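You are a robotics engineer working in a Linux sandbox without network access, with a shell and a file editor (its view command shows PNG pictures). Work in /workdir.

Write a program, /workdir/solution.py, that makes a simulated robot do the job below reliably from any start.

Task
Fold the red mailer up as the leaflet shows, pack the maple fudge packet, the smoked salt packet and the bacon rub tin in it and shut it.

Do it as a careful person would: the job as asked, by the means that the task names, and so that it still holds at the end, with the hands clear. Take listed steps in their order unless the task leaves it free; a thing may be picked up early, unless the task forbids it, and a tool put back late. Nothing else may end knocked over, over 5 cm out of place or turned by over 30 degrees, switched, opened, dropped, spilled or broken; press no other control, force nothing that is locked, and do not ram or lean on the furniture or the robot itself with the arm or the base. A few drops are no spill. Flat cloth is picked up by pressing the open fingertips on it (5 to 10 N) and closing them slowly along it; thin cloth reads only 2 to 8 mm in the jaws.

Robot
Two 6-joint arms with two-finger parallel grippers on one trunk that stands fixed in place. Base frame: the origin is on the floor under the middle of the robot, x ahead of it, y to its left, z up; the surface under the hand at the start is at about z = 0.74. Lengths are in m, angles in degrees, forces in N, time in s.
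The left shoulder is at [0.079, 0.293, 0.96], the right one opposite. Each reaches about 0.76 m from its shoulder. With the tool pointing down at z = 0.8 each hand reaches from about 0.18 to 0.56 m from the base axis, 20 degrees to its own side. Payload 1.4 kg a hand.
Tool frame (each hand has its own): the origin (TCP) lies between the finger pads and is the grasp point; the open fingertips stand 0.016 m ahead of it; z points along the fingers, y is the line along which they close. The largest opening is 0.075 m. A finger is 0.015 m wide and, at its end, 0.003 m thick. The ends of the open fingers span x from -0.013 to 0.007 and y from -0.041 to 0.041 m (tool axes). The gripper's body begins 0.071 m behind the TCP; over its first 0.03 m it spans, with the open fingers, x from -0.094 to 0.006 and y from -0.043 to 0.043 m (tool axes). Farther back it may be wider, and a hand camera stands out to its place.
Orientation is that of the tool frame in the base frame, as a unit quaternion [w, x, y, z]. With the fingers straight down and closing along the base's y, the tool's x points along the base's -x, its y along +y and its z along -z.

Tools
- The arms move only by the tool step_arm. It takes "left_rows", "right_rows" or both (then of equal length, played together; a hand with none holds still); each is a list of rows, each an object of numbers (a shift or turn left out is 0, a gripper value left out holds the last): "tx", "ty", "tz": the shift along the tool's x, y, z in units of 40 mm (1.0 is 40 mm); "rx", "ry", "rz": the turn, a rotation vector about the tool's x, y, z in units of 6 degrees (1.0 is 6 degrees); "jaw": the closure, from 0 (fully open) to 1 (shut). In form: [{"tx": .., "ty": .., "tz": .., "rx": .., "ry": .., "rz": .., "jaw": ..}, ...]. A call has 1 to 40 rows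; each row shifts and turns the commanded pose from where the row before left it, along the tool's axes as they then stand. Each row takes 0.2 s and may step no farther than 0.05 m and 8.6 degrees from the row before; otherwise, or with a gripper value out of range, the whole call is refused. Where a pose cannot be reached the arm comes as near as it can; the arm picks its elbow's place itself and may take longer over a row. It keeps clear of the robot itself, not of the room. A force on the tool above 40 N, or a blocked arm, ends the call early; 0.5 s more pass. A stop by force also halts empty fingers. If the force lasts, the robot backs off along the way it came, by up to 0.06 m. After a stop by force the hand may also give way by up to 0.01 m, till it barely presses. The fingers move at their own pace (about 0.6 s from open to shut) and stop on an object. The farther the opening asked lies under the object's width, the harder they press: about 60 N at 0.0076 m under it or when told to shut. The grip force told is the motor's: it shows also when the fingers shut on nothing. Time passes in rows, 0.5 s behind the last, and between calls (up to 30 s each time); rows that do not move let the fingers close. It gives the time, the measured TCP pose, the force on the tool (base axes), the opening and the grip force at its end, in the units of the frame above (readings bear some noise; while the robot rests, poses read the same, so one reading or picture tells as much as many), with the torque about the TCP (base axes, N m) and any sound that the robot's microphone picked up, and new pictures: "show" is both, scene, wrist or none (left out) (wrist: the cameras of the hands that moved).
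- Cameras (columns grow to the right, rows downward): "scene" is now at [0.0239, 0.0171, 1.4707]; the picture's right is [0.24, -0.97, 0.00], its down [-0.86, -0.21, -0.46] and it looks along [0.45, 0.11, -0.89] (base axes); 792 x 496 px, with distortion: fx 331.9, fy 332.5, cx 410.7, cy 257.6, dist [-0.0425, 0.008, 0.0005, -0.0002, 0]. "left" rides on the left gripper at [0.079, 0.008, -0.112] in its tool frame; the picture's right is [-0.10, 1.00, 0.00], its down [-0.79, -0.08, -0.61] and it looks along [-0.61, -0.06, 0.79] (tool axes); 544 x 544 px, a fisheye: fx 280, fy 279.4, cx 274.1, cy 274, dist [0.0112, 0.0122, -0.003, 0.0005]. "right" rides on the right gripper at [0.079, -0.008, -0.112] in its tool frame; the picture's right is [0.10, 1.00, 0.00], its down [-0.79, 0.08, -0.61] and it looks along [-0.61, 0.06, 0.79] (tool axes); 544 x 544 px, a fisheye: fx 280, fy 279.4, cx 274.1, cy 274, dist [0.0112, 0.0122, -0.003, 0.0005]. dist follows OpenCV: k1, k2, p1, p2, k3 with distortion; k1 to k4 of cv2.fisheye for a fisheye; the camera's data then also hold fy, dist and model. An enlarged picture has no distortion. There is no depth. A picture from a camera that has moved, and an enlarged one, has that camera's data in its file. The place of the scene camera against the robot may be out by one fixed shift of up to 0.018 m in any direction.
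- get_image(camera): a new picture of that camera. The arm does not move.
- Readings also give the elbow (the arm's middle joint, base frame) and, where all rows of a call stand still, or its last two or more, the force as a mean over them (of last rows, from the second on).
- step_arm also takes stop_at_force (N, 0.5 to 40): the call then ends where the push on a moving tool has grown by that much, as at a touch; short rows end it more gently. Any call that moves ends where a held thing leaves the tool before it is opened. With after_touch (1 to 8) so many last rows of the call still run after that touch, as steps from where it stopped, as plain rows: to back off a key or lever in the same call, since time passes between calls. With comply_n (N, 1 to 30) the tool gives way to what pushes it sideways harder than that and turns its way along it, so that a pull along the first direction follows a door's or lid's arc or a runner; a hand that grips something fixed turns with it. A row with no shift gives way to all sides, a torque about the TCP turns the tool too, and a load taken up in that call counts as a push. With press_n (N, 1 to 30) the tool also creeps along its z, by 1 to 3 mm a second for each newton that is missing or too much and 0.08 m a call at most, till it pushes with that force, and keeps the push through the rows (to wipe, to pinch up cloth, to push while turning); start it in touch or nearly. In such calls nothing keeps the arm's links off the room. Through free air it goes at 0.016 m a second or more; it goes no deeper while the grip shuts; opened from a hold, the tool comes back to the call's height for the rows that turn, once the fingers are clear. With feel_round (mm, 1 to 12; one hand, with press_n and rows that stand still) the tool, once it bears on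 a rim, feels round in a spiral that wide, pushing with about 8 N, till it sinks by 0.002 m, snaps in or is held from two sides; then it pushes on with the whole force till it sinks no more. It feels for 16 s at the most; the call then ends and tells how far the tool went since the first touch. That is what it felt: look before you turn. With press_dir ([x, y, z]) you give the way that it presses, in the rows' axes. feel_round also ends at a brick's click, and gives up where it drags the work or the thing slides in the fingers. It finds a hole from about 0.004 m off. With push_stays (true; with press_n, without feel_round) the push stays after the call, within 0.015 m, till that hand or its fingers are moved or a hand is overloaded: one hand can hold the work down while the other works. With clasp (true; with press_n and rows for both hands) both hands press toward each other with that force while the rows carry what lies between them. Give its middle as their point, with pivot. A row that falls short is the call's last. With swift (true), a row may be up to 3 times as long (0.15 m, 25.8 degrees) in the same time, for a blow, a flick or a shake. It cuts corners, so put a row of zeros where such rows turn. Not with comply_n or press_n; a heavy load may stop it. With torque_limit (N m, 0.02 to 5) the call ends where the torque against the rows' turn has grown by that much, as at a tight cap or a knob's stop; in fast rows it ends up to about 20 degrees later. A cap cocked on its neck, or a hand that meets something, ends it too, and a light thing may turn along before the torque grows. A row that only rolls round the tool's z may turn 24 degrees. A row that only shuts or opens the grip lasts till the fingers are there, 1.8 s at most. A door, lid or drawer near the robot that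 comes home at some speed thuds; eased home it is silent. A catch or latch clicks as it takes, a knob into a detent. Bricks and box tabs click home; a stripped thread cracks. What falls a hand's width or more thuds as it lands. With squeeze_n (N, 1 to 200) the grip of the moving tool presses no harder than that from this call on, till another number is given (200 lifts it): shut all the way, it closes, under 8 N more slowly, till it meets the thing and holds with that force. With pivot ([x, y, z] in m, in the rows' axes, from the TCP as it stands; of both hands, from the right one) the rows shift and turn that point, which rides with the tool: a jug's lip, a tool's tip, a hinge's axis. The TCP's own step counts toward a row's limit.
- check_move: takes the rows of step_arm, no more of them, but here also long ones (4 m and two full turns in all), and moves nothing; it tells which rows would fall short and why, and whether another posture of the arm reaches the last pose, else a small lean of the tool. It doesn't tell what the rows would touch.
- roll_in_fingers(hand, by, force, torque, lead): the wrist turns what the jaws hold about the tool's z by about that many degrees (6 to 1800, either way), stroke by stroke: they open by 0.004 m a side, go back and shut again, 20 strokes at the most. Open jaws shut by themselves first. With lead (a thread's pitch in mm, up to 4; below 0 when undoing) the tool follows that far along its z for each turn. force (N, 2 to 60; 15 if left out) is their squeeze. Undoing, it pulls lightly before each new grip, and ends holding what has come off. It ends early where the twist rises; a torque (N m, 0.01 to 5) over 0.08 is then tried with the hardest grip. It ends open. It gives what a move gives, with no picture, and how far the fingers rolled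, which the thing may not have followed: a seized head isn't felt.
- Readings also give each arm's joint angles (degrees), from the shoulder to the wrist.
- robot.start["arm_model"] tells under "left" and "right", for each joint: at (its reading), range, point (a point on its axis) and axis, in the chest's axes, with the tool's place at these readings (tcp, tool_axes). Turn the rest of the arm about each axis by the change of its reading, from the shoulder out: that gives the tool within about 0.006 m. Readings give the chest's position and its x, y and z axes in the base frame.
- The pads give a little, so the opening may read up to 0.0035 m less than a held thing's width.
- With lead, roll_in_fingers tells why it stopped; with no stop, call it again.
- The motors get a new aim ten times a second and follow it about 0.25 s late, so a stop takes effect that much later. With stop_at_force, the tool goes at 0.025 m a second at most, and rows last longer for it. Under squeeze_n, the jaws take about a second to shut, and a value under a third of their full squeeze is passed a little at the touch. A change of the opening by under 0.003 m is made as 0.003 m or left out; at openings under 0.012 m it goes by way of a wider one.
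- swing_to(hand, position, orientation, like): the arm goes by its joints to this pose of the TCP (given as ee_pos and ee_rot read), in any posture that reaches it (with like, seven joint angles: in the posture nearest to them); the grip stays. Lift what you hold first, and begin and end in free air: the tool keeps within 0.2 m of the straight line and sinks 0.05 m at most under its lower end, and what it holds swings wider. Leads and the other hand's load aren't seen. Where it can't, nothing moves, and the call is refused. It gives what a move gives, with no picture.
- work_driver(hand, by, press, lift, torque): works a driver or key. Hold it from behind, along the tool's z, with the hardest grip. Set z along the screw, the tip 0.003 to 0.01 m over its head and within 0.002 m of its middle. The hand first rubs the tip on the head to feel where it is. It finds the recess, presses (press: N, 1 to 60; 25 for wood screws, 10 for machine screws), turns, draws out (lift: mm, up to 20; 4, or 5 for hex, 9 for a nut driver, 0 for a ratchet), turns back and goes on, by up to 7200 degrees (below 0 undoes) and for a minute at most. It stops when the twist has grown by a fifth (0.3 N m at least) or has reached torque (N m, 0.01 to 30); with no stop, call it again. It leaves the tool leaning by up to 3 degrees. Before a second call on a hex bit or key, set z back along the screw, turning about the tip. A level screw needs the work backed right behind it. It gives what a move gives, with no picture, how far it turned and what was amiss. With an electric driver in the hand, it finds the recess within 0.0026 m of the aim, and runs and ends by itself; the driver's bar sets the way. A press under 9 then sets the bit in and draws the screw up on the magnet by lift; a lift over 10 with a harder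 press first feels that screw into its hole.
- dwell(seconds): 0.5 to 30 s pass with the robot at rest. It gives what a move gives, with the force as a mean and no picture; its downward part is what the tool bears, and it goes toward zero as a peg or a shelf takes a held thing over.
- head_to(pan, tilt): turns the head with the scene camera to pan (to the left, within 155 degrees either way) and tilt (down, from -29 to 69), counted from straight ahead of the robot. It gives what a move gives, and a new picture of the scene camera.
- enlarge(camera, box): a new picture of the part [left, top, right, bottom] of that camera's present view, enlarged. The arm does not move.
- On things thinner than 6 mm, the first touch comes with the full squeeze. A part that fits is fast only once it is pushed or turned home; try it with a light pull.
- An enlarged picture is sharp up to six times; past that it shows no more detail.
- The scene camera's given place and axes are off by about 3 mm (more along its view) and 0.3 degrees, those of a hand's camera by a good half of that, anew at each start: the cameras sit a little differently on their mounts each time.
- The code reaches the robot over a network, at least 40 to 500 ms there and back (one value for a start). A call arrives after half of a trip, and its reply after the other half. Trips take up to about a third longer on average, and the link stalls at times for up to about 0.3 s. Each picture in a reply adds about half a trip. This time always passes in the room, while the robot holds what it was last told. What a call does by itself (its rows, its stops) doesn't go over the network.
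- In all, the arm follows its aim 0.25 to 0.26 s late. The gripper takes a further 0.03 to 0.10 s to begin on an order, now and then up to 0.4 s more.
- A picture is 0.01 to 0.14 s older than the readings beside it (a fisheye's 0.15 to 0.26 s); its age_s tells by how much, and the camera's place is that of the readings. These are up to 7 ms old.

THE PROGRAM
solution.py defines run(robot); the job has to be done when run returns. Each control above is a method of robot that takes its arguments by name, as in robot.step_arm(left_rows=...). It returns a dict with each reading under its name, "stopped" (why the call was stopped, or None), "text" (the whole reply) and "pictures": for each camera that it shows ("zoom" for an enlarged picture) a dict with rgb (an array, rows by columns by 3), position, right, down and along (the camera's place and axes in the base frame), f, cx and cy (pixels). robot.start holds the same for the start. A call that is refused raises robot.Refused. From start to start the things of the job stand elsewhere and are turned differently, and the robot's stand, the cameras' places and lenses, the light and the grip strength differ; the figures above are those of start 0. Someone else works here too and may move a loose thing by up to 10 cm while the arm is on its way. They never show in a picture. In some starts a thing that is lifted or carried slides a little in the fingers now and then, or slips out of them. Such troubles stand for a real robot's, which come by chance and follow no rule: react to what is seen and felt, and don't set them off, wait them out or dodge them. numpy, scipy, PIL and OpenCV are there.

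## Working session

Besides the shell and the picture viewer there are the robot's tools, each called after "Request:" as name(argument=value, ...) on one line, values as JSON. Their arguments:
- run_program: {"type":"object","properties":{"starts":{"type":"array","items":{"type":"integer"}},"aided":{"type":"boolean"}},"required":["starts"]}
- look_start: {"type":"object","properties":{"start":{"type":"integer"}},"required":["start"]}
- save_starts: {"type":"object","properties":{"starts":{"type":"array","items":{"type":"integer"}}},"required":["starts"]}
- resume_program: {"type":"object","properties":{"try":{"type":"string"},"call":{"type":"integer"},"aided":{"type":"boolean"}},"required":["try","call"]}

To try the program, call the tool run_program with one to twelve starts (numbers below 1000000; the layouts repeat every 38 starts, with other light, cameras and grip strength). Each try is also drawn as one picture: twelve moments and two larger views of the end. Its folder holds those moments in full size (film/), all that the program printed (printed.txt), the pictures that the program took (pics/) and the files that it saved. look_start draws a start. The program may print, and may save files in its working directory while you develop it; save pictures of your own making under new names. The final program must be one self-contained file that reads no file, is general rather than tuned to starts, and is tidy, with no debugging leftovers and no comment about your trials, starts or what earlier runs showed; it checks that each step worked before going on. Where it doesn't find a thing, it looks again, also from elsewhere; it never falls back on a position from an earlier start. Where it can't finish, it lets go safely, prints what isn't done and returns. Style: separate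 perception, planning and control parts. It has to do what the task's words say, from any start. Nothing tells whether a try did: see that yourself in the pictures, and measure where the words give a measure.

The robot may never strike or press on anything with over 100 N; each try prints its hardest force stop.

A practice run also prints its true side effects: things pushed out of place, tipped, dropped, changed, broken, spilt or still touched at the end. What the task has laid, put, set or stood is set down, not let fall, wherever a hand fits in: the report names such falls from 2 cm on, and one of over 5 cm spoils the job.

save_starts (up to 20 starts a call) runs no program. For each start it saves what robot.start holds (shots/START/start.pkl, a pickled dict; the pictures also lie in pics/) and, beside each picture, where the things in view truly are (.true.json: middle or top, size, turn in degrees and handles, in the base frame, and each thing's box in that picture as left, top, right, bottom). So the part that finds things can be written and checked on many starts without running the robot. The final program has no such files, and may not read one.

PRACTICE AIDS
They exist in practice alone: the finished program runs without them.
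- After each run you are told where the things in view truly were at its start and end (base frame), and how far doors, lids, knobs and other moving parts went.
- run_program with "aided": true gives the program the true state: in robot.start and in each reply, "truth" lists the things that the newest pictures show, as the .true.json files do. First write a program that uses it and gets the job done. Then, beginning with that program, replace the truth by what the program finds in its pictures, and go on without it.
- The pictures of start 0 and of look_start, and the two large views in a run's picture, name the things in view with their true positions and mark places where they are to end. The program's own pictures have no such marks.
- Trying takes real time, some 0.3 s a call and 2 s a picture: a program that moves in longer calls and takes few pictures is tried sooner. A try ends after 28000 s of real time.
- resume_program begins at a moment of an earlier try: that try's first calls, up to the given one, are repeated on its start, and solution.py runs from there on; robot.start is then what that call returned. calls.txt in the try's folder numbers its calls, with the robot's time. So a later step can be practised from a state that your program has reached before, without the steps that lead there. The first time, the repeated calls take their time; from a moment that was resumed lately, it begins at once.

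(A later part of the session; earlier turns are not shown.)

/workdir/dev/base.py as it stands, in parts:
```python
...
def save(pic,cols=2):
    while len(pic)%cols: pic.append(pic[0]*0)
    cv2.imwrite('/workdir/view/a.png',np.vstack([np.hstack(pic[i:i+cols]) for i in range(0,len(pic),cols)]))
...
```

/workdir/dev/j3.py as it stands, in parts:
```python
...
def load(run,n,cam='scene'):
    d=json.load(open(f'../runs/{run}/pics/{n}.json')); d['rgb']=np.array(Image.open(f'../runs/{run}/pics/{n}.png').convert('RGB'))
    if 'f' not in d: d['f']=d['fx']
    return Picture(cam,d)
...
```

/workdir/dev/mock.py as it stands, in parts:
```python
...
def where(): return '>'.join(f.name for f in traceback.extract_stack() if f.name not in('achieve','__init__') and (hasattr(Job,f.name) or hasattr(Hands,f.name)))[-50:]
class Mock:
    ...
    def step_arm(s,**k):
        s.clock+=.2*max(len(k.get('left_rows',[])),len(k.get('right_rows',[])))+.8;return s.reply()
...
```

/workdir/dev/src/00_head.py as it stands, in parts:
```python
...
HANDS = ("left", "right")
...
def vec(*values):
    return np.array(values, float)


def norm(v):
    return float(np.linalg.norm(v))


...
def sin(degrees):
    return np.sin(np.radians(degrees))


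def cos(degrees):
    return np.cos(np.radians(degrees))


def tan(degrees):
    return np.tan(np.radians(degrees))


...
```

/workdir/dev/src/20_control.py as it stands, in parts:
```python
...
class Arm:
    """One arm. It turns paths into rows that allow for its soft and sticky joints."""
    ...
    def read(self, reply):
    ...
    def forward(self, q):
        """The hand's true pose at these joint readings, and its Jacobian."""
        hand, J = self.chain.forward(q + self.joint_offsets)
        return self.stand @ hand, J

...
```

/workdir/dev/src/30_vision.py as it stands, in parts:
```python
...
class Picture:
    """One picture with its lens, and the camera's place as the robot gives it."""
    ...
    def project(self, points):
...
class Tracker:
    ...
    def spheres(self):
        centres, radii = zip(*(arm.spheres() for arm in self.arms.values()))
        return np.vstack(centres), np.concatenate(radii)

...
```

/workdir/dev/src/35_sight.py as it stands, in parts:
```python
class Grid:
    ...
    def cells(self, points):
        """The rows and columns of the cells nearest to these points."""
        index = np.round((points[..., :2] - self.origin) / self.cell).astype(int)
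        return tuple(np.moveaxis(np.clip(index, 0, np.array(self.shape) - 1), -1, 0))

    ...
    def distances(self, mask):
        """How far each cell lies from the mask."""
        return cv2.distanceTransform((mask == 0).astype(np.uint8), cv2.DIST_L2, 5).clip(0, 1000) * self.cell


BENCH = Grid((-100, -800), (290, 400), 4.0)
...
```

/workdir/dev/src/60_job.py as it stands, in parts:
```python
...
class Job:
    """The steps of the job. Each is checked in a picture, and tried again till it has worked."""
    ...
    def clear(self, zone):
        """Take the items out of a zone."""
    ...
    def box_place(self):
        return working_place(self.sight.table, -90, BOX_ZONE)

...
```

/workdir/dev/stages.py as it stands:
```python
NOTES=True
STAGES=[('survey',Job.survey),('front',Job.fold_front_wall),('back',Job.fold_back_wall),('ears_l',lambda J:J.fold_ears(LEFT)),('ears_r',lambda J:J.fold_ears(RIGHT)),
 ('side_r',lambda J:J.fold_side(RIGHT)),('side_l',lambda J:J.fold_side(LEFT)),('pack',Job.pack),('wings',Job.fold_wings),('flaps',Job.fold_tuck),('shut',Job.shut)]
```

View /tmp/a.png

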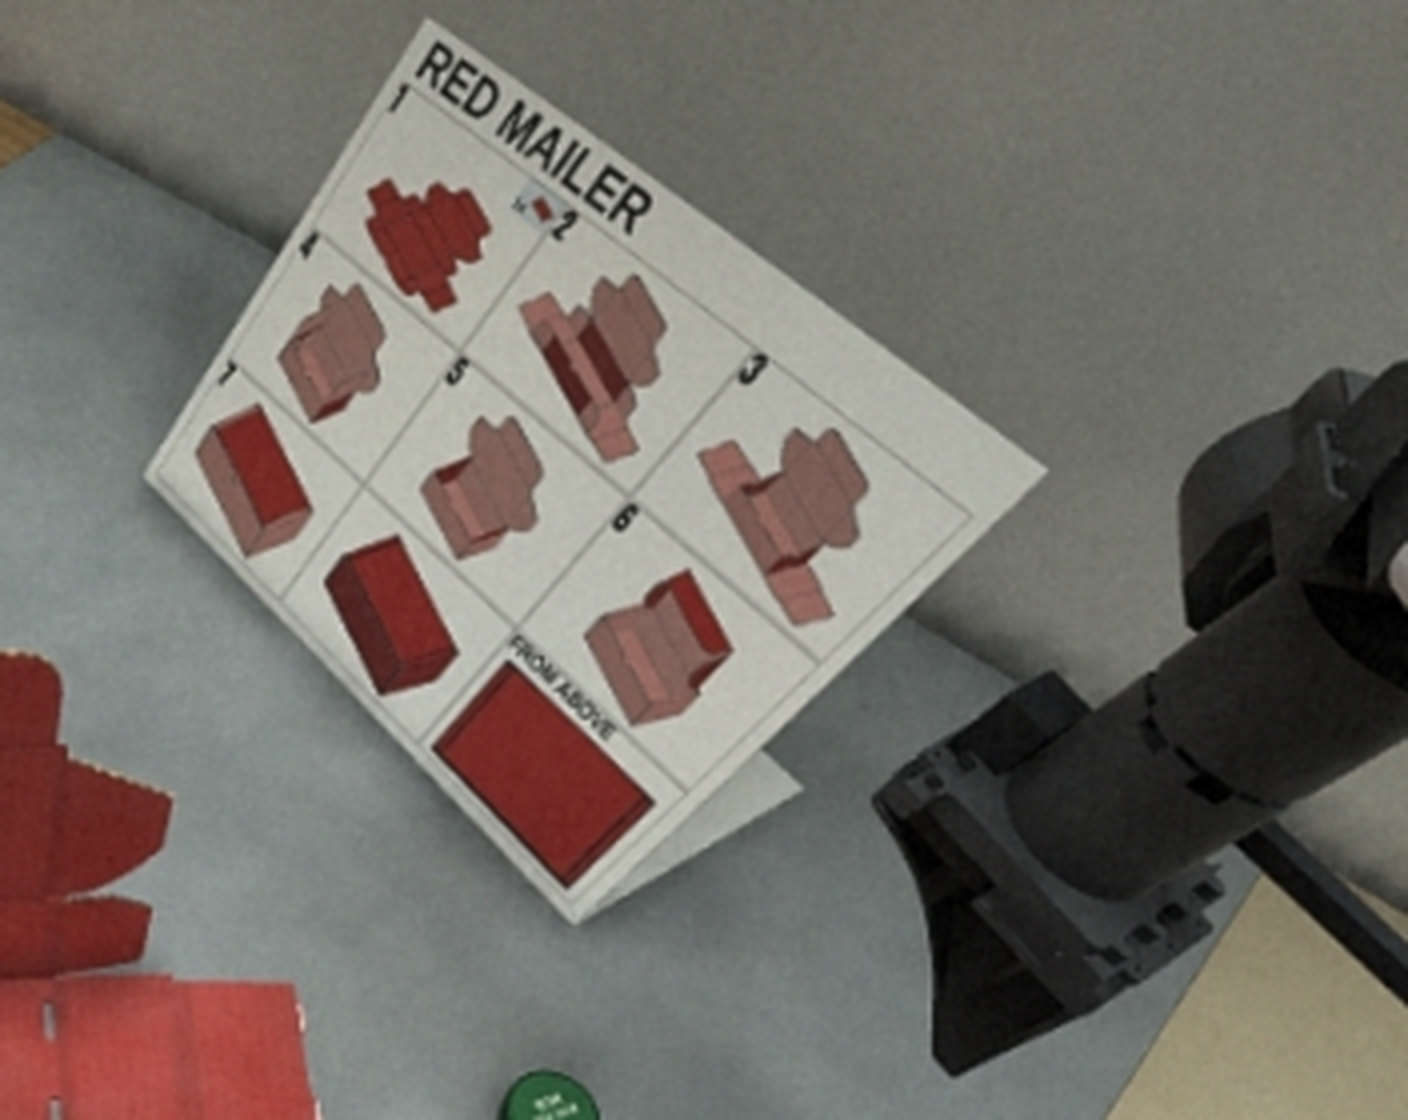

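```bash
cd /workdir/dev; cat > j4.py <<'EOF'
import sys; sys.argv=['x']
exec(open('mock.py').read())
from PIL import Image
from scipy.optimize import least_squares
d=json.load(open('../runs/077_start771/pics/271_scene.json')); d['rgb']=np.zeros((496,792,3),np.uint8); d.setdefault('f',d.get('fx')); p=Picture('scene',d)
px=np.array([(145,473),(575,922),(1047,468),(428,18)])/4+[440,0]
def pts(v):
    x,y,yaw,w,h,s=v; u=vec(cos(yaw),sin(yaw),0); n=vec(-sin(yaw),cos(yaw),0); up=n*sin(s)+Z*cos(s); o=vec(x,y,2)
    return np.array([o,o+w*u,o+w*u+h*up,o+h*up])
r=least_squares(lambda v:(p.project(pts(v))-px).ravel(),[790,-130,-140,330,300,20]); print(r.x,r.cost,pts(r.x))
EOF
python j4.py
cat > mock_extra.py <<'EOF'
_rows_to=Arm._rows_to; LOW={}
def rows_to(s,q,load,width):
    T=J.sight.table
    if T is not None and getattr(T,'things',None) is not None and T.things.any():
        if not hasattr(T,'depth'): T.depth=BENCH.distances(T.top&~T.things)*(BENCH.distances(T.things)<60)*(BENCH.distances(T.top&~T.things)>=BENCH.distances(T.things))-T._from_things*(BENCH.distances(T.top&~T.things)<BENCH.distances(T.things))-T._from_things*(BENCH.distances(T.things)>=60)*(BENCH.distances(T.top&~T.things)>=BENCH.distances(T.things))
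        c,r=s.spheres(q,width); g=((c[:,2]*tan(SLANT)-T.depth[BENCH.cells(c)])*cos(SLANT)-r)[c[:,2]<330].min(); w=s.name[0]+' '+where().split('>move')[0].split('>travel')[0][-34:]
        if g<LOW.get(w,30): LOW[w]=round(g)
    return _rows_to(s,q,load,width)
Arm._rows_to=rows_to; SLANT=20
_shut=Job.shut
def shut(s):
    _shut(s); print('LEAF',s.robot.n,s.box_place().p[:2],sorted(LOW.items(),key=lambda t:t[1])[:4]); LOW.clear()
Job.shut=shut
EOF
nproc; (for g in "0 1 2 3 4 5 6" "7 8 9 10 11 12" "13 14 15 16 17 18" "19 20 21 22 23 24" "25 26 27 28 29 30" "31 32 33 34 35 36 37"; do python mock.py $g | grep "LEAF\|FAIL\|Error" & done; wait) | sort -k2 -n | cut -c1-220
```

```text
[ 855. -182. -149.  429.  305.   30.] 0.10910021785042855 [[ 855. -182.    2.]
 [ 488. -403.    2.]
 [ 566. -533.  267.]
 [ 934. -312.  267.]]
2
LEAF 0 [400.   0.] []
LEAF 1 [400.   0.] []
LEAF 2 [400.   0.] []
LEAF 3 [400.   0.] []
LEAF 4 [400.   0.] []
LEAF 5 [400.   0.] []
LEAF 6 [400.   0.] []
LEAF 7 [400.   0.] []
LEAF 8 [400.   0.] []
LEAF 9 [400.   0.] []
LEAF 10 [400.   0.] []
LEAF 11 [410.   0.] [('r fold_back_wall>lift_back_wall', -38), ('r d_back_wall>lift_back_wall>come_to', -31), ('r fold_ears>swing_ear', -27), ('r ld_side>roll_side>raise_outer_wall', -24)]
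LEAF 12 [400.   0.] []
LEAF 13 [400.   0.] []
LEAF 14 [400.   0.] []
LEAF 15 [400.   0.] [('r fold_ears>swing_ear', 6), ('r fold_ears>swing_ear>come_to', 22)]
LEAF 16 [400.   0.] []
LEAF 17 [400.   0.] []
LEAF 18 [400.   0.] []
LEAF 19 [400.   0.] []
LEAF 20 [400.   0.] []
LEAF 21 [400.   0.] []
LEAF 22 [400.   0.] []
LEAF 23 [400.   0.] []
LEAF 24 [400.   0.] []
LEAF 25 [400.   0.] []
LEAF 26 [400.   0.] []
LEAF 27 [400.   0.] []
LEAF 28 [400.   0.] []
LEAF 29 [400.   0.] []
LEAF 30 [400.   0.] []
LEAF 31 [400.   0.] []
LEAF 32 [400.   0.] []
LEAF 33 [400.   0.] [('l fold_ears>swing_ear', -4), ('l fold_ears>swing_ear>come_to', 6)]
LEAF 34 [400.   0.] []
LEAF 35 [400.   0.] []
LEAF 36 [400.   0.] []
LEAF 37 [400.   0.] []
```

```bash
cd /workdir; rm dev/mock_extra.py; python3 - <<'EOF'
import glob
for d in sorted(glob.glob('runs/077_start*')):
    L=[l.split() for l in open(d+'/calls.txt') if l[0].isdigit()]
    T=[float(l[1]) for l in L]; N=[l[3] for l in L]
    i=0
    while i<len(L):
        j=i
        while j<len(L) and N[j] in('step_arm','swing_to'): j+=1
        if j-i>=13 and T[i]>250: print(d[-3:],L[i][0],' '.join(('S' if N[k]=='swing_to' else '')+'%.1f'%(T[k]-T[k-1]) for k in range(i,j)))
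        i=j+1
EOF
python3 - <<'EOF'
import sys; sys.argv=['x']
exec(open('/workdir/dev/mock.py').read())
np.set_printoptions(precision=0)
for d in sorted(glob.glob('/workdir/runs/06[49]_start*')):
    o=pickle.load(open(d+'/c_survey.pkl','rb')); arms={h:Arm(h,o['start']) for h in HANDS}; E={h:[] for h in HANDS}
    for f in sorted(glob.glob(d+'/p*.pkl')):
        p=pickle.load(open(f,'rb'))
        if p['camera'] in HANDS and p['where'].endswith('come_to'):
            a=p['state']['arms'][p['camera']]; c=arms[p['camera']].chain
            E[p['camera']].append((int(f[-7:-4]),norm(c.forward(a['goal_q'])[0].p-c.forward(a['q'])[0].p)))
    st=re.findall(r'STOPPED (\d+).*\((\w)\w+ hand',open(d+'/log.txt').read())
    print(d[-12:],st,*[h[0]+' '+' '.join('%.0f'%e for _,e in E[h]) for h in HANDS])
EOF
```

```text
760 258 2.1 3.3 2.8 5.5 3.6 3.2 2.3 2.4 1.9 S1.0 7.2 5.0 2.3 3.3
760 287 5.5 3.6 2.2 2.5 2.0 3.5 2.2 4.1 2.6 2.6 2.2 1.9 2.2 4.1
760 320 2.1 3.0 2.9 5.4 3.7 3.2 2.2 2.7 2.0 3.6 2.3 4.0 2.3 1.4 2.2 4.1
761 216 2.1 2.8 2.8 5.3 3.5 3.8 2.6 1.5 2.1 2.5 1.9 3.3 2.1 3.9 2.1 1.9 2.1 3.9
761 253 2.0 2.9 2.7 5.3 3.5 3.2 2.1 2.5 1.8 3.3 2.1 4.0 2.1 1.7 2.1 4.3
762 238 1.9 2.8 2.6 5.2 3.5 3.0 2.0 2.4 1.8 3.3 2.0 3.8 2.0 1.6 2.0 3.7
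762 275 1.9 2.8 2.7 5.2 3.5 3.0 2.0 2.9 1.8 3.3 2.0 3.8 2.0 2.0 2.1 3.8
764 215 2.2 3.1 2.9 5.4 3.6 3.2 2.2 2.6 2.0 3.4 2.2 4.0 2.2 2.1 2.1 4.1
764 250 2.1 3.0 2.8 5.4 3.7 3.5 2.6 1.6 2.3 2.6 2.0 3.4 2.2 4.0 2.6 2.1 1.8 2.1 3.9
767 245 2.2 3.1 2.9 5.5 3.6 3.3 2.3 2.7 2.0 3.7 2.3 4.1 2.2 1.9 2.2 4.1
767 282 2.2 3.1 2.8 5.5 3.7 3.3 2.2 2.5 2.1 3.5 2.2 4.1 2.3 1.8 2.3 4.1
769 216 2.2 3.2 2.9 5.5 3.8 3.3 2.2 2.8 2.2 3.5 2.3 4.1 2.5 1.9 2.3 4.1
769 265 2.3 3.1 2.9 5.6 3.8 3.7 2.7 1.6 2.2 2.7 2.1 3.5 2.3 4.1 2.7 2.3 1.8 2.4 4.1
777 210 2.0 2.9 2.7 5.4 3.5 3.4 2.5 1.7 2.3 2.6 1.8 3.3 2.2 3.9 2.5 2.5 2.1 1.8 2.1 4.0
777 249 2.0 2.9 2.7 5.3 3.6 3.1 2.1 2.5 1.9 3.3 2.1 4.0 2.1 2.2 2.1 3.9
780 244 1.9 3.0 2.7 5.3 3.5 3.5 2.5 1.5 2.1 2.5 1.9 3.4 2.1 3.9 2.1 1.5 2.1 3.9
780 283 2.0 3.0 2.7 5.3 3.5 3.6 2.1 2.5 1.9 3.3 2.0 3.9 2.1 1.5 2.1 3.9
783 237 1.8 2.8 2.6 5.2 3.4 3.0 2.0 2.2 1.8 3.2 2.0 4.1 1.9 1.6 2.0 3.9
783 272 1.8 2.8 2.6 5.2 3.4 3.0 2.0 2.2 1.8 3.9 2.0 2.2 3.9
793 223 1.9 2.8 2.5 5.3 3.4 3.0 2.0 2.4 1.7 3.3 2.0 3.8 2.0 6.6 2.5 3.6
794 218 2.1 3.0 2.7 5.4 3.6 3.2 2.1 2.6 2.0 3.4 2.2 4.0 2.5 2.6 2.2 1.7 2.2 4.0
794 255 2.1 3.2 2.7 5.4 3.6 3.4 2.6 1.5 2.2 2.6 1.9 3.6 2.2 3.9 2.6 2.6 2.1 1.8 2.1 4.0
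064_start474 [('229', 'r'), ('274', 'l'), ('445', 'r'), ('452', 'r')] l 3 3 7 2 4 3 1 4 4 4 2 4 2 3 2 1 r 5 5 3 2 2 5 1 3 1 3 5 4 3 3 3 5 5 4 4
064_start475 [('481', 'r'), ('483', 'r'), ('494', 'r'), ('496', 'r')] l 6 2 2 2 2 1 3 5 1 3 3 3 2 2 2 1 1 1 1 r 3 4 3 5 1 6 5 3 3 4 2 3 5 3 9 3 2 5
064_start478 [] l 12 3 r 4 6 4
064_start480 [] l 4 7 3 2 2 2 5 3 4 2 3 9 r 6 2 4 3 4 4 3 1 5 2 5 3 3 2 5
064_start481 [('458', 'r'), ('539', 'r')] l 4 9 9 2 8 4 4 4 2 2 3 3 2 10 5 r 4 3 5 6 2 6 2 1 4 3 4 6 1 3 1 5 4 4 16
064_start482 [('97', 'r'), ('98', 'r')] l 7 2 4 2 1 4 5 4 2 1 2 2 6 7 3 r 8 5 5 7 4 2 4 5 5 5 5 5 3 4 3 2 4 3 3
064_start483 [] l 6 4 3 3 5 4 7 2 3 1 2 2 r 4 2 3 4 3 1 4 2 3 5 3 5 3 4 3
064_start484 [('294', 'l'), ('500', 'r')] l 4 5 2 2 2 5 2 2 2 5 3 5 6 1 r 8 6 7 4 3 1 3 3 4 2 2 4 6 3 5
064_start485 [('51', 'r'), ('56', 'r')] l 5 4 4 3 6 1 3 3 1 1 3 3 r 4 5 3 2 2 4 1 1 2 3 4 4 4 2 4
064_start486 [('639', 'r')] l 5 3 4 2 5 6 2 1 3 3 5 6 5 1 2 r 7 5 2 5 3 4 5 2 6 3 4 2 3 5 2 4 1 3 1 2 5 2 1
064_start487 [] l 4 6 4 3 3 1 5 3 3 3 4 4 1 r 5 2 1 3 0 4 8 7 3 7 3 2 5 12 4 5 1
064_start488 [('40', 'l'), ('52', 'l'), ('67', 'l'), ('453', 'r')] l 5 6 5 2 3 8 2 5 3 2 6 4 2 4 r 4 4 2 4 3 5 2 3 3 5 4 8 1 8 4
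069_start583 [] l 11 5 r 
069_start596 [('89', 'r'), ('97', 'r')] l  r 5 3
069_start598 [('44', 'l')] l 2 r 
069_start600 [('16', 'l')] l  r 7 5
069_start621 [] l 9 6 r 
069_start634 [('75', 'r')] l  r 5
069_start636 [('44', 'l')] l 4 3 r 
069_start638 [] l  r 7
069_start659 [] l 6 r 
069_start672 [('75', 'r'), ('80', 'r')] l  r 4
069_start674 [('52', 'l')] l 2 r 
069_start676 [('16', 'l')] l  r 4 4
```

```bash
cd /workdir; cp solution.py dev/final_077.py; cat > solution.py <<'EOF'
import numpy as np
def run(robot):
    def show(r, tag):
        print(tag, {k: r[k] for k in ('clock','right_ee_pos','right_ee_rot','right_width','right_grip_force','right_contact_force')}, r.get('stopped'))
        print('   ', [l[:200] for l in r['text'].split('\n') if not l.startswith(('left','right','chest','head','clock'))][:6])
    def look():
        robot.enlarge(camera='scene', box=[340,190,572,335]); robot.get_image(camera='right')
    show(robot.start, 'start'); look(); robot.get_image(camera='left')
    show(robot.step_arm(right_rows=[{'jaw':1-22/75},{'jaw':1-44/75},{}], squeeze_n=200), 'open'); look()
    for i in range(3):
        show(robot.step_arm(right_rows=[{'tz':-.4}]*2), 'up'); look()
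EOF
```

```text
(no output)
```

Request:
resume_program(try="077_start793", call=235, aided=true)

```text
start 793: the program ran to its end; ended at 549 s after 15 calls; force stops 0; side effects: gift box right side is still touched; gift box right inner is still touched; picture: runs/078_start793/film.png
truly, at the start (base frame, m): red mailer middle [0.29, 0.03, 0.741], turned -28.0 degrees; maple fudge packet middle [0.298, 0.35, 0.749], turned -15.0 degrees; red mailer inside top [0.292, 0.033, 0.743], turned -28.0 degrees; smoked salt packet middle [0.442, 0.374, 0.749], turned 152.0 degrees; bacon rub tin middle [0.234, -0.137, 0.749], turned -131.0 degrees; red mailer front wall middle [0.249, -0.048, 0.741], turned to 0.0 degrees (shut 90.0, open 0.0); red mailer back wall middle [0.332, 0.107, 0.741], turned to -0.0 degrees (shut 90.0, open 0.0); red mailer left lid wing middle [0.276, 0.236, 0.741], turned to 0.0 degrees (shut 90.0, open 0.0); red mailer left outer wall middle [0.176, 0.091, 0.741], turned to -0.0 degrees (shut 90.0, open 0.0); red mailer left front ear middle [0.144, 0.01, 0.741], turned to -0.0 degrees (shut 90.0, open 0.0); red mailer right outer wall middle [0.405, -0.032, 0.741], turned to -0.0 degrees (shut 90.0, open 0.0); red mailer right front ear middle [0.355, -0.103, 0.741], turned to -0.0 degrees (shut 90.0, open 0.0); red mailer lid middle [0.373, 0.184, 0.741], turned to -0.0 degrees (shut 90.0, open 0.0); red mailer left wall top middle [0.145, 0.108, 0.741], turned to -0.0 degrees (shut 90.0, open 0.0); red mailer left back ear middle [0.225, 0.163, 0.741], turned to 0.0 degrees (shut 90.0, open 0.0); red mailer tuck flap middle [0.412, 0.256, 0.741], turned to -0.0 degrees (shut 90.0, open 0.0)
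truly, at the end (base frame, m): red mailer middle [0.341, -0.001, 0.776], turned -96.0 degrees; maple fudge packet middle [0.281, 0.361, 0.749], turned -22.0 degrees; red mailer inside top [0.345, -0.001, 0.775], turned -96.0 degrees; smoked salt packet middle [0.442, 0.374, 0.749], turned 152.0 degrees; bacon rub tin middle [0.433, -0.354, 0.749], turned -75.0 degrees; red mailer right front ear middle [0.319, -0.093, 0.827], turned to 88.6 degrees (shut 90.0, open 0.0); red mailer right inner wall middle [0.36, -0.075, 0.819], turned to 78.5 degrees (shut 90.0, open 0.0); red mailer right wall top middle [0.366, -0.103, 0.834], turned to 52.7 degrees (shut 90.0, open 0.0); red mailer right outer wall middle [0.347, -0.102, 0.806], turned to 85.4 degrees (shut 90.0, open 0.0); red mailer right back ear middle [0.379, -0.101, 0.787], turned to 88.5 degrees (shut 90.0, open 0.0); red mailer front wall middle [0.307, 0.005, 0.835], turned to 82.0 degrees (shut 90.0, open 0.0); red mailer right lid wing middle [0.456, -0.122, 0.836], turned to 6.1 degrees (shut 90.0, open 0.0); red mailer back wall middle [0.409, -0.008, 0.769], turned to 81.8 degrees (shut 90.0, open 0.0); red mailer lid middle [0.469, -0.013, 0.831], turned to -4.6 degrees (shut 90.0, open 0.0); red mailer left front ear middle [0.339, 0.095, 0.821], turned to 92.0 degrees (shut 90.0, open 0.0); red mailer left back ear middle [0.399, 0.086, 0.782], turned to 94.9 degrees (shut 90.0, open 0.0)
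truly, parts that move: red mailer front wall turns from 90 (shut) to 0 (open) degrees: 0 at the start, 0 to 145.3 on the way, 82 at the end; red mailer back wall turns from 90 (shut) to 0 (open) degrees: -0 at the start, -0.3 to 147.4 on the way, 81.8 at the end; red mailer left lid wing turns from 90 (shut) to 0 (open) degrees: 0 at the start, 0 to 0.5 on the way, 0.4 at the end; red mailer left outer wall turns from 90 (shut) to 0 (open) degrees: -0 at the start, -0.6 to 3.6 on the way, 0.8 at the end; red mailer left front ear turns from 90 (shut) to 0 (open) degrees: -0 at the start, -54.7 to 161 on the way, 92 at the end; red mailer right outer wall turns from 90 (shut) to 0 (open) degrees: -0 at the start, -0 to 90 on the way, 85.4 at the end; red mailer right front ear turns from 90 (shut) to 0 (open) degrees: -0 at the start, -20.4 to 165.7 on the way, 88.6 at the end; red mailer lid turns from 90 (shut) to 0 (open) degrees: -0 at the start, -18.1 to 15.9 on the way, -4.6 at the end
start {'clock': 537.8, 'right_ee_pos': [0.3787, -0.0858, 0.7635], 'right_ee_rot': [0.238, 0.016, 0.971, -0.005], 'right_width': 0.0092, 'right_grip_force': 8.8, 'right_contact_force': [-4.7, -2.1, 2.1]} None
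    []
open {'clock': 544.7, 'right_ee_pos': [0.3785, -0.0855, 0.7637], 'right_ee_rot': [0.238, 0.014, 0.971, -0.004], 'right_width': 0.0444, 'right_grip_force': 0.2, 'right_contact_force': [0.0, 0.2, -0.2]} None
    []
up {'clock': 545.9, 'right_ee_pos': [0.3748, -0.0828, 0.7865], 'right_ee_rot': [0.24, 0.015, 0.971, 0.002], 'right_width': 0.0444, 'right_grip_force': 0.9, 'right_contact_force': [5.3, 3.0, -1.5]} None
    []
up {'clock': 548.0, 'right_ee_pos': [0.3557, -0.0829, 0.8153], 'right_ee_rot': [0.23, 0.013, 0.973, 0.0], 'right_width': 0.0439, 'right_grip_force': 0.5, 'right_contact_force': [5.5, 3.5, -1.4]} None
    []
up {'clock': 549.2, 'right_ee_pos': [0.3427, -0.0803, 0.843], 'right_ee_rot': [0.233, 0.011, 0.972, 0.008], 'right_width': 0.0439, 'right_grip_force': 0.9, 'right_contact_force': [3.2, 0.7, -2.0]} None
    []
```

```bash
cd /workdir; python3 -c "
from PIL import Image, ImageDraw
import glob
fs=sorted(glob.glob('runs/078_start793/pics/*.png')); print([f.split('/')[-1] for f in fs][-14:])
z=[f for f in fs if 'zoom' in f][-5:]; r=[f for f in fs if 'right' in f][-5:]
W=Image.new('RGB',(3*640,2*400+2*440))
for i,f in enumerate(z):
    im=Image.open(f).convert('RGB'); im.thumbnail((640,400)); ImageDraw.Draw(im).text((3,3),f[-13:],fill='yellow'); W.paste(im,(i%3*640,i//3*400))
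for i,f in enumerate(r):
    im=Image.open(f).convert('RGB').crop((112,100,432,320)).resize((640,440),Image.LANCZOS); ImageDraw.Draw(im).text((3,3),f[-13:],fill='yellow'); W.paste(im,(i%3*640,800+i//3*440))
W.save('/tmp/a.png')
"
```

```text
['281_zoom.png', '282_right.png', '283_left.png', '285_zoom.png', '286_right.png', '288_zoom.png', '289_right.png', '291_zoom.png', '292_right.png', '294_zoom.png', '295_right.png']
```

View /tmp/a.png

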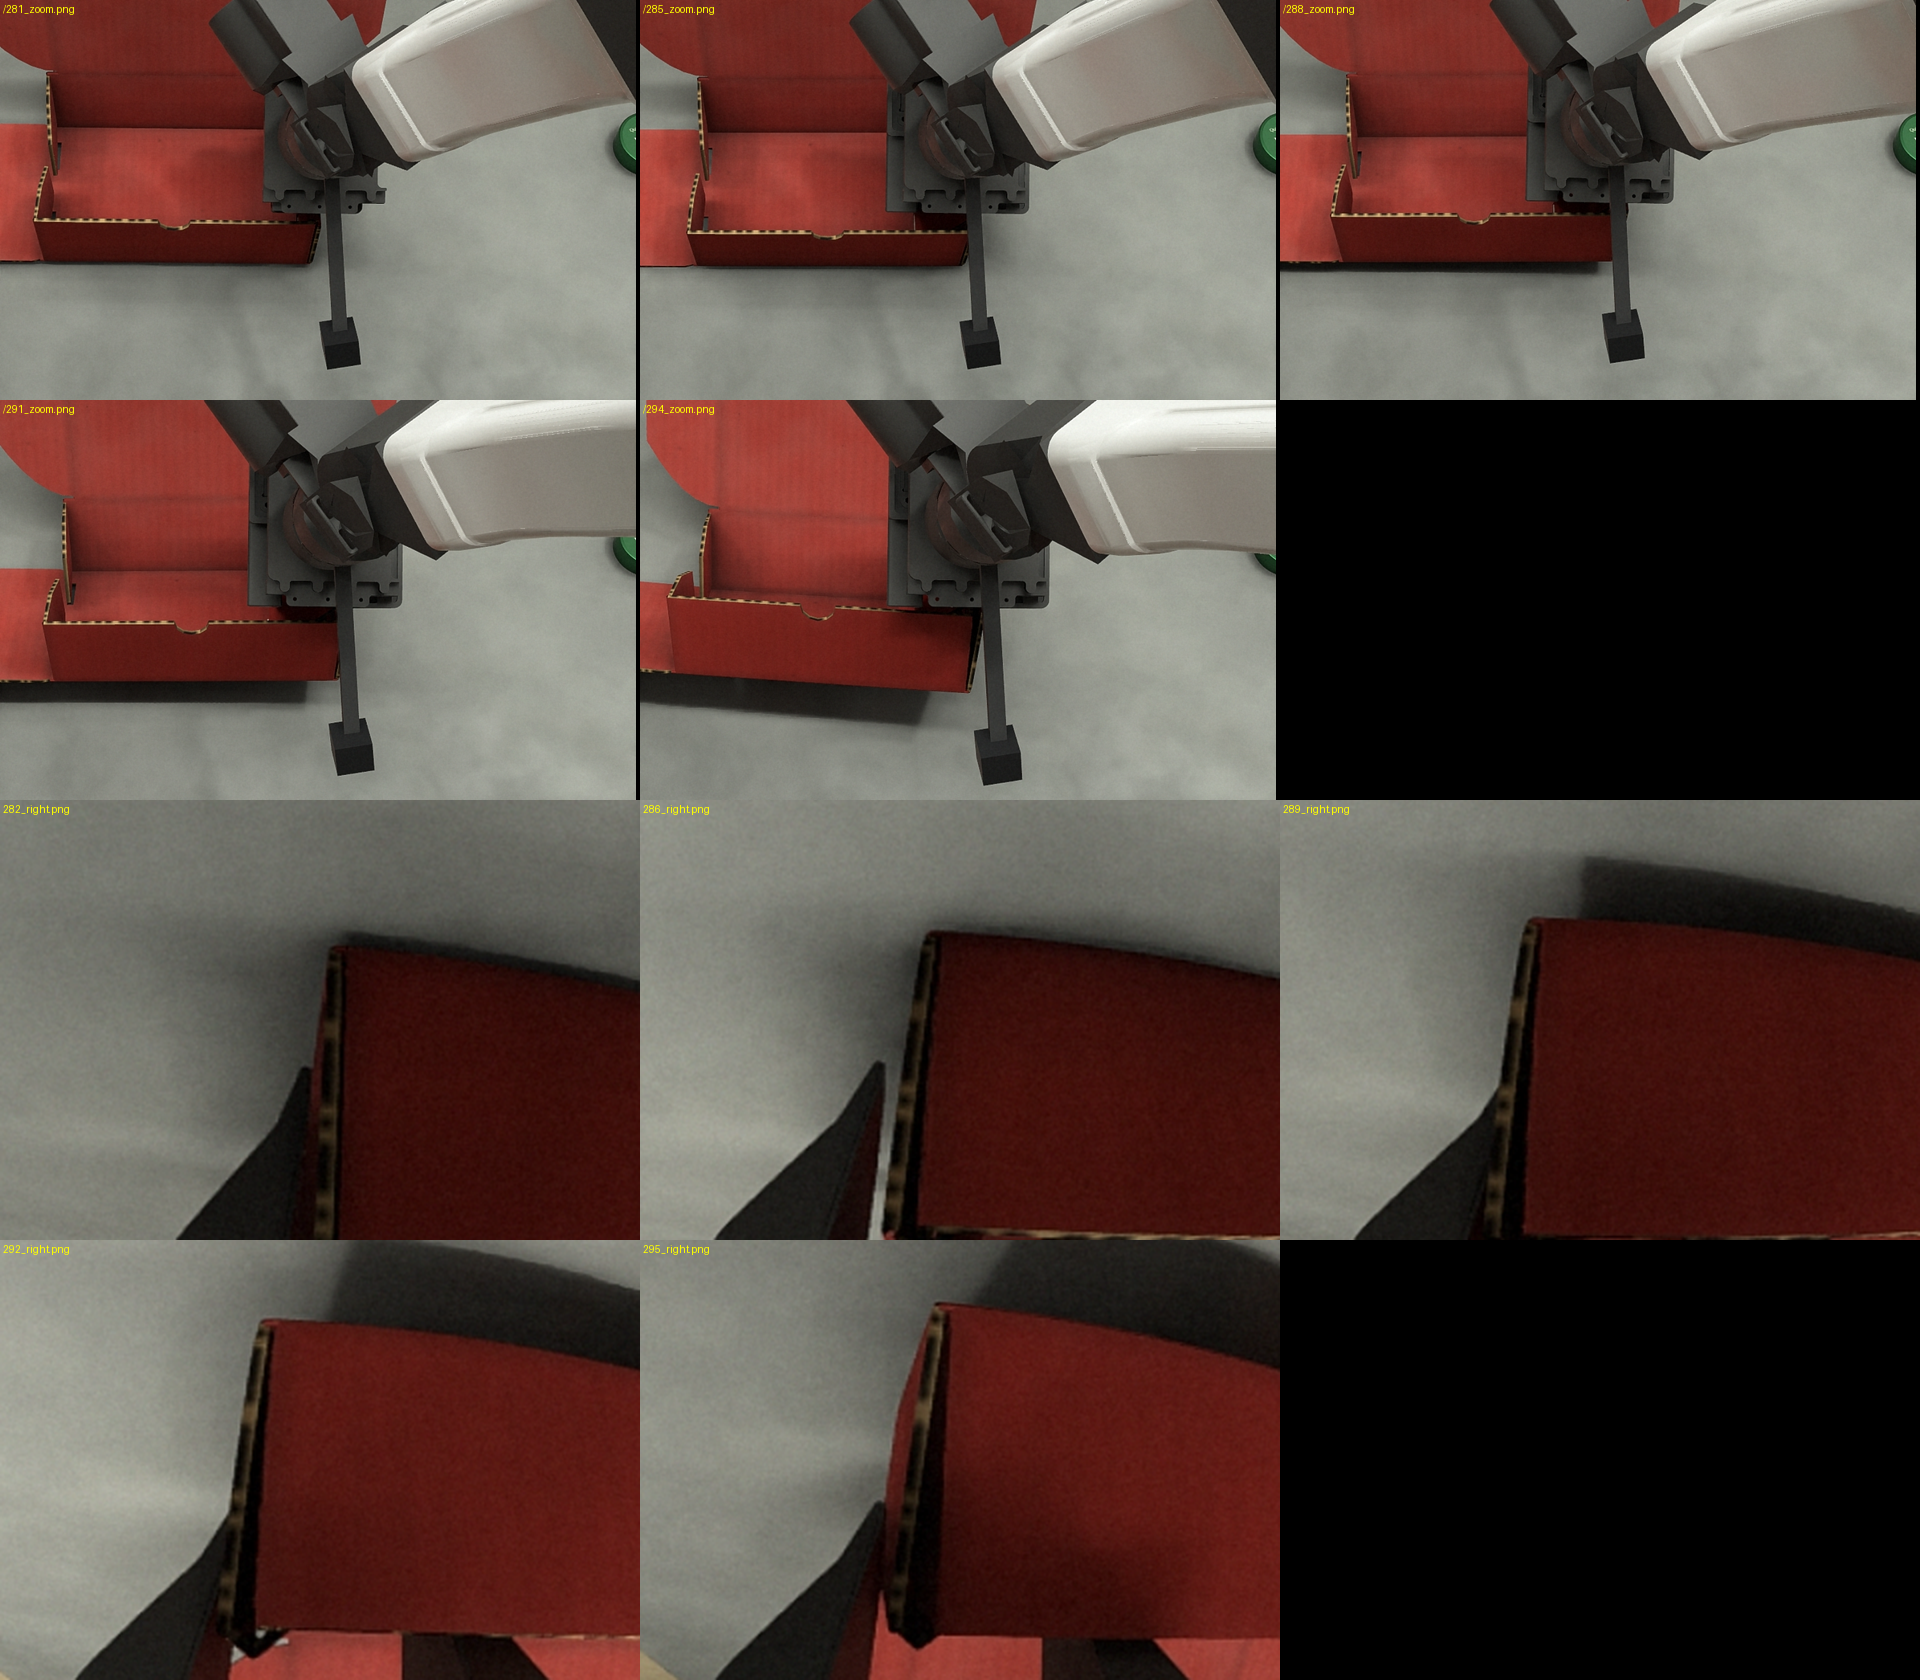

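```bash
cd /workdir; cp dev/final_077.py solution.py; for d in runs/068_start*; do echo -n "${d: -3} "; sed -n '/=== flaps/,$p' $d/log.txt | grep "tucked\|corner\|seen\|carried\|released\|down:\|side view\|While" | sed 's/^\[[0-9]* [0-9]*s\] *//; s/ at\[[^]]*\]//; s/ lerr\[[^]]*\]//; s/[lr][a-z][a-z]=[-0-9]*//g; s/\. */ /g; s/  */ /g' | tr '\n' '|' | cut -c1-330; echo; done
python3 - <<'EOF'
from PIL import Image, ImageDraw
import glob
runs=[760,761,762,764,767,769,777,780,783,794]
W=Image.new('RGB',(5*380,4*300))
for i,r in enumerate(runs):
    fs=sorted(glob.glob(f'/workdir/runs/077_start{r}/pics/*.png'))
    k=max(j for j,f in enumerate(fs) if 'right' in f); L=[f for f in fs[k:] if 'left' in f]; print(r,[f[-12:-4] for f in fs[k:]])
    for j,f in enumerate((L[-2],L[-1])):
        im=Image.open(f).convert('RGB').crop((40,90,500,453)).resize((380,300),Image.LANCZOS); ImageDraw.Draw(im).text((3,3),f'{r} {f[-12:]}',fill='yellow'); W.paste(im,(i%5*380,(i//5*2+j)*300))
W.save('/tmp/a.png')
EOF
```

```text
497 tucked: bw=91 l=47 tf=105 rerr[ 3 -8 -5 ]| STOPPED 498 shut>shut_lid>grip_corner>move>move stopped in row 4 (right hand): the held thing left the tool; the comma [-0 2, 1 3, 2 3] [-2 4, 1 1, 1 3]|corner 31 5: l=52 tf=110 rerr[ 5 -16 -2 ]|seen True 90 54 107|carried: l=88 tf=92 rerr[ 7 -15 -14 ]|While trying to shut the lid: the 

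507 tucked: bw=91 l=49 tf=102 rerr[ 2 -10 -7 ]| STOPPED 549 shut>shut_lid>grip_corner>move>move stopped in row 6 (right hand): the held thing left the tool; the comma [-1 4, 1 7, 2 6] [0 0, 0 6, 2 2]|corner 32 7: l=54 tf=116 rerr[ 3 -15 -4 ]|seen True 91 55 123|carried: l=84 rerr[ 6 -11 -10 ]|released: tf=97 rerr[ 9 -5 -11 ]|down: l

509 tucked: bw=91 l=42 tf=110|corner 33 4: l=46 tf=116 rerr[ 3 -10 1 ]|seen True 90 48 116|carried: l=88 tf=98 rerr[ 7 -12 -14 ]|released: tf=93 rerr[ 7 -12 -15 ]|down: l=92 tf=88 rerr[ 7 -10 -6 ]|side view 92 92 88 |

510  MISS right 13 [494 -9 221 ] [ 30 57 20 86 68 -50 ] shut>shut_lid>grip_corner>move>move|tucked: bw=91 l=38 tf=115| STOPPED 434 shut>shut_lid>grip_corner>move>move stopped in row 4 (right hand): the held thing left the tool; the comma [-0 6, 0 3, 1 9] [0 5, 0 2, 1 9]|corner 31 9: l=55 tf=110 rerr[ 5 -17 -5 ]|seen True 88 60 105|c

512 tucked: l=44 tf=110|corner 35 3: l=48 tf=115 rerr[ 2 -11 -1 ]|seen True 90 49 114|carried: l=83 rerr[ 6 -9 -10 ]|released: tf=96 rerr[ 8 -7 -12 ]|down: l=91 tf=88|side view 91 90 87 |

515 tucked: bw=91 l=41 tf=113|corner 34 5: l=46 tf=116 rerr[ 3 -8 1 ]|seen True 90 47 116|carried: l=80 rerr[ 8 -9 -9 ]|released: tf=99 rerr[ 8 -4 -10 ]|down: l=91 tf=88|side view 91 92 88 |

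516 tucked: l=52 tf=91 rerr[ 1 -12 -5 ]|corner 33 5: tf=121 rerr[ 1 -11 -3 ]|seen True 88 55 117|carried: l=84 tf=116 rerr[ 5 -9 -14 ]|released: tf=97 rerr[ 8 -9 -11 ]|down: l=92 tf=88 rerr[ 9 -10 -6 ]|side view 91 92 88 bw=91|

520 tucked: bw=90 l=49 tf=98 rerr[ 3 -10 -5 ]|corner 34 3: tf=116 rerr[ 4 -11 -1 ]|seen True 88 52 119|carried: l=84 tf=105 rerr[ 6 -7 -13 ]|released: tf=97 rerr[ 3 -6 -12 ]|down: l=91 tf=88|side view 91 90 88 |

524 tucked: bw=91 l=45 tf=111 rerr[ 5 -3 -4 ]| STOPPED 644 shut>shut_lid>grip_corner>move>move stopped in row 5 (right hand): the held thing left the tool; the comma [0 0, 0 7, 3 3] [-0 6, 0 8, 1 9]|corner 31 8: l=51 rerr[ 6 -14 -1 ]|seen True 87 56 106|corner 29 4: tf=116 rerr[ 7 -13 -1 ]|seen True 88 56 110|carried: l=81 rerr[ 9 -

529 tucked: bw=91 l=41 tf=115 rerr[ 6 2 -3 ]|corner 33 5: l=50 rerr[ 6 -9 -2 ]|seen True 88 55 112|carried: l=83 tf=96 rerr[ 9 -3 -6 ]|released: rerr[ 6 -12 -13 ]|down: l=92 tf=88 rerr[ 10 -15 -7 ]|side view 92 91 87 |

530 tucked: bw=91 l=49 tf=102 rerr[ 5 -8 -5 ]|corner 31 8: tf=130 rerr[ 4 -8 -2 ]|seen True 88 52 126|carried: l=80 rerr[ 10 -8 -10 ]|released: tf=98 rerr[ 8 -7 -12 ]|down: l=91 tf=88 rerr[ 9 -8 -6 ]|side view 90 90 88 |

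531 tucked: l=40 tf=115| STOPPED 448 shut>shut_lid>grip_corner>move>move stopped in row 5 (right hand): the held thing left the tool; the comma [-0 3, 0 6, 2 6] [-1 3, -0 6, 2 6]|corner 33 5: l=52 tf=106 rerr[ 5 -15 -1 ]|seen True 90 54 103|corner 28 7: tf=116 rerr[ 7 -16 -2 ]|seen True 90 54 113|carried: l=85 rerr[ 8 -13 -10 ]|rele

760 ['95_right', '500_left', '510_left']
761 ['38_right', '443_left', '455_left']
762 ['60_right', '467_left', '477_left']
764 ['63_right', '468_left', '480_left']
767 ['67_right', '472_left', '484_left']
769 ['57_right', '464_left', '468_left', '478_left']
777 ['52_right', '457_left', '467_left']
780 ['09_right', '515_left']Traceback (most recent call last):
  File "<stdin>", line 8, in <module>
IndexError: list index out of range
```

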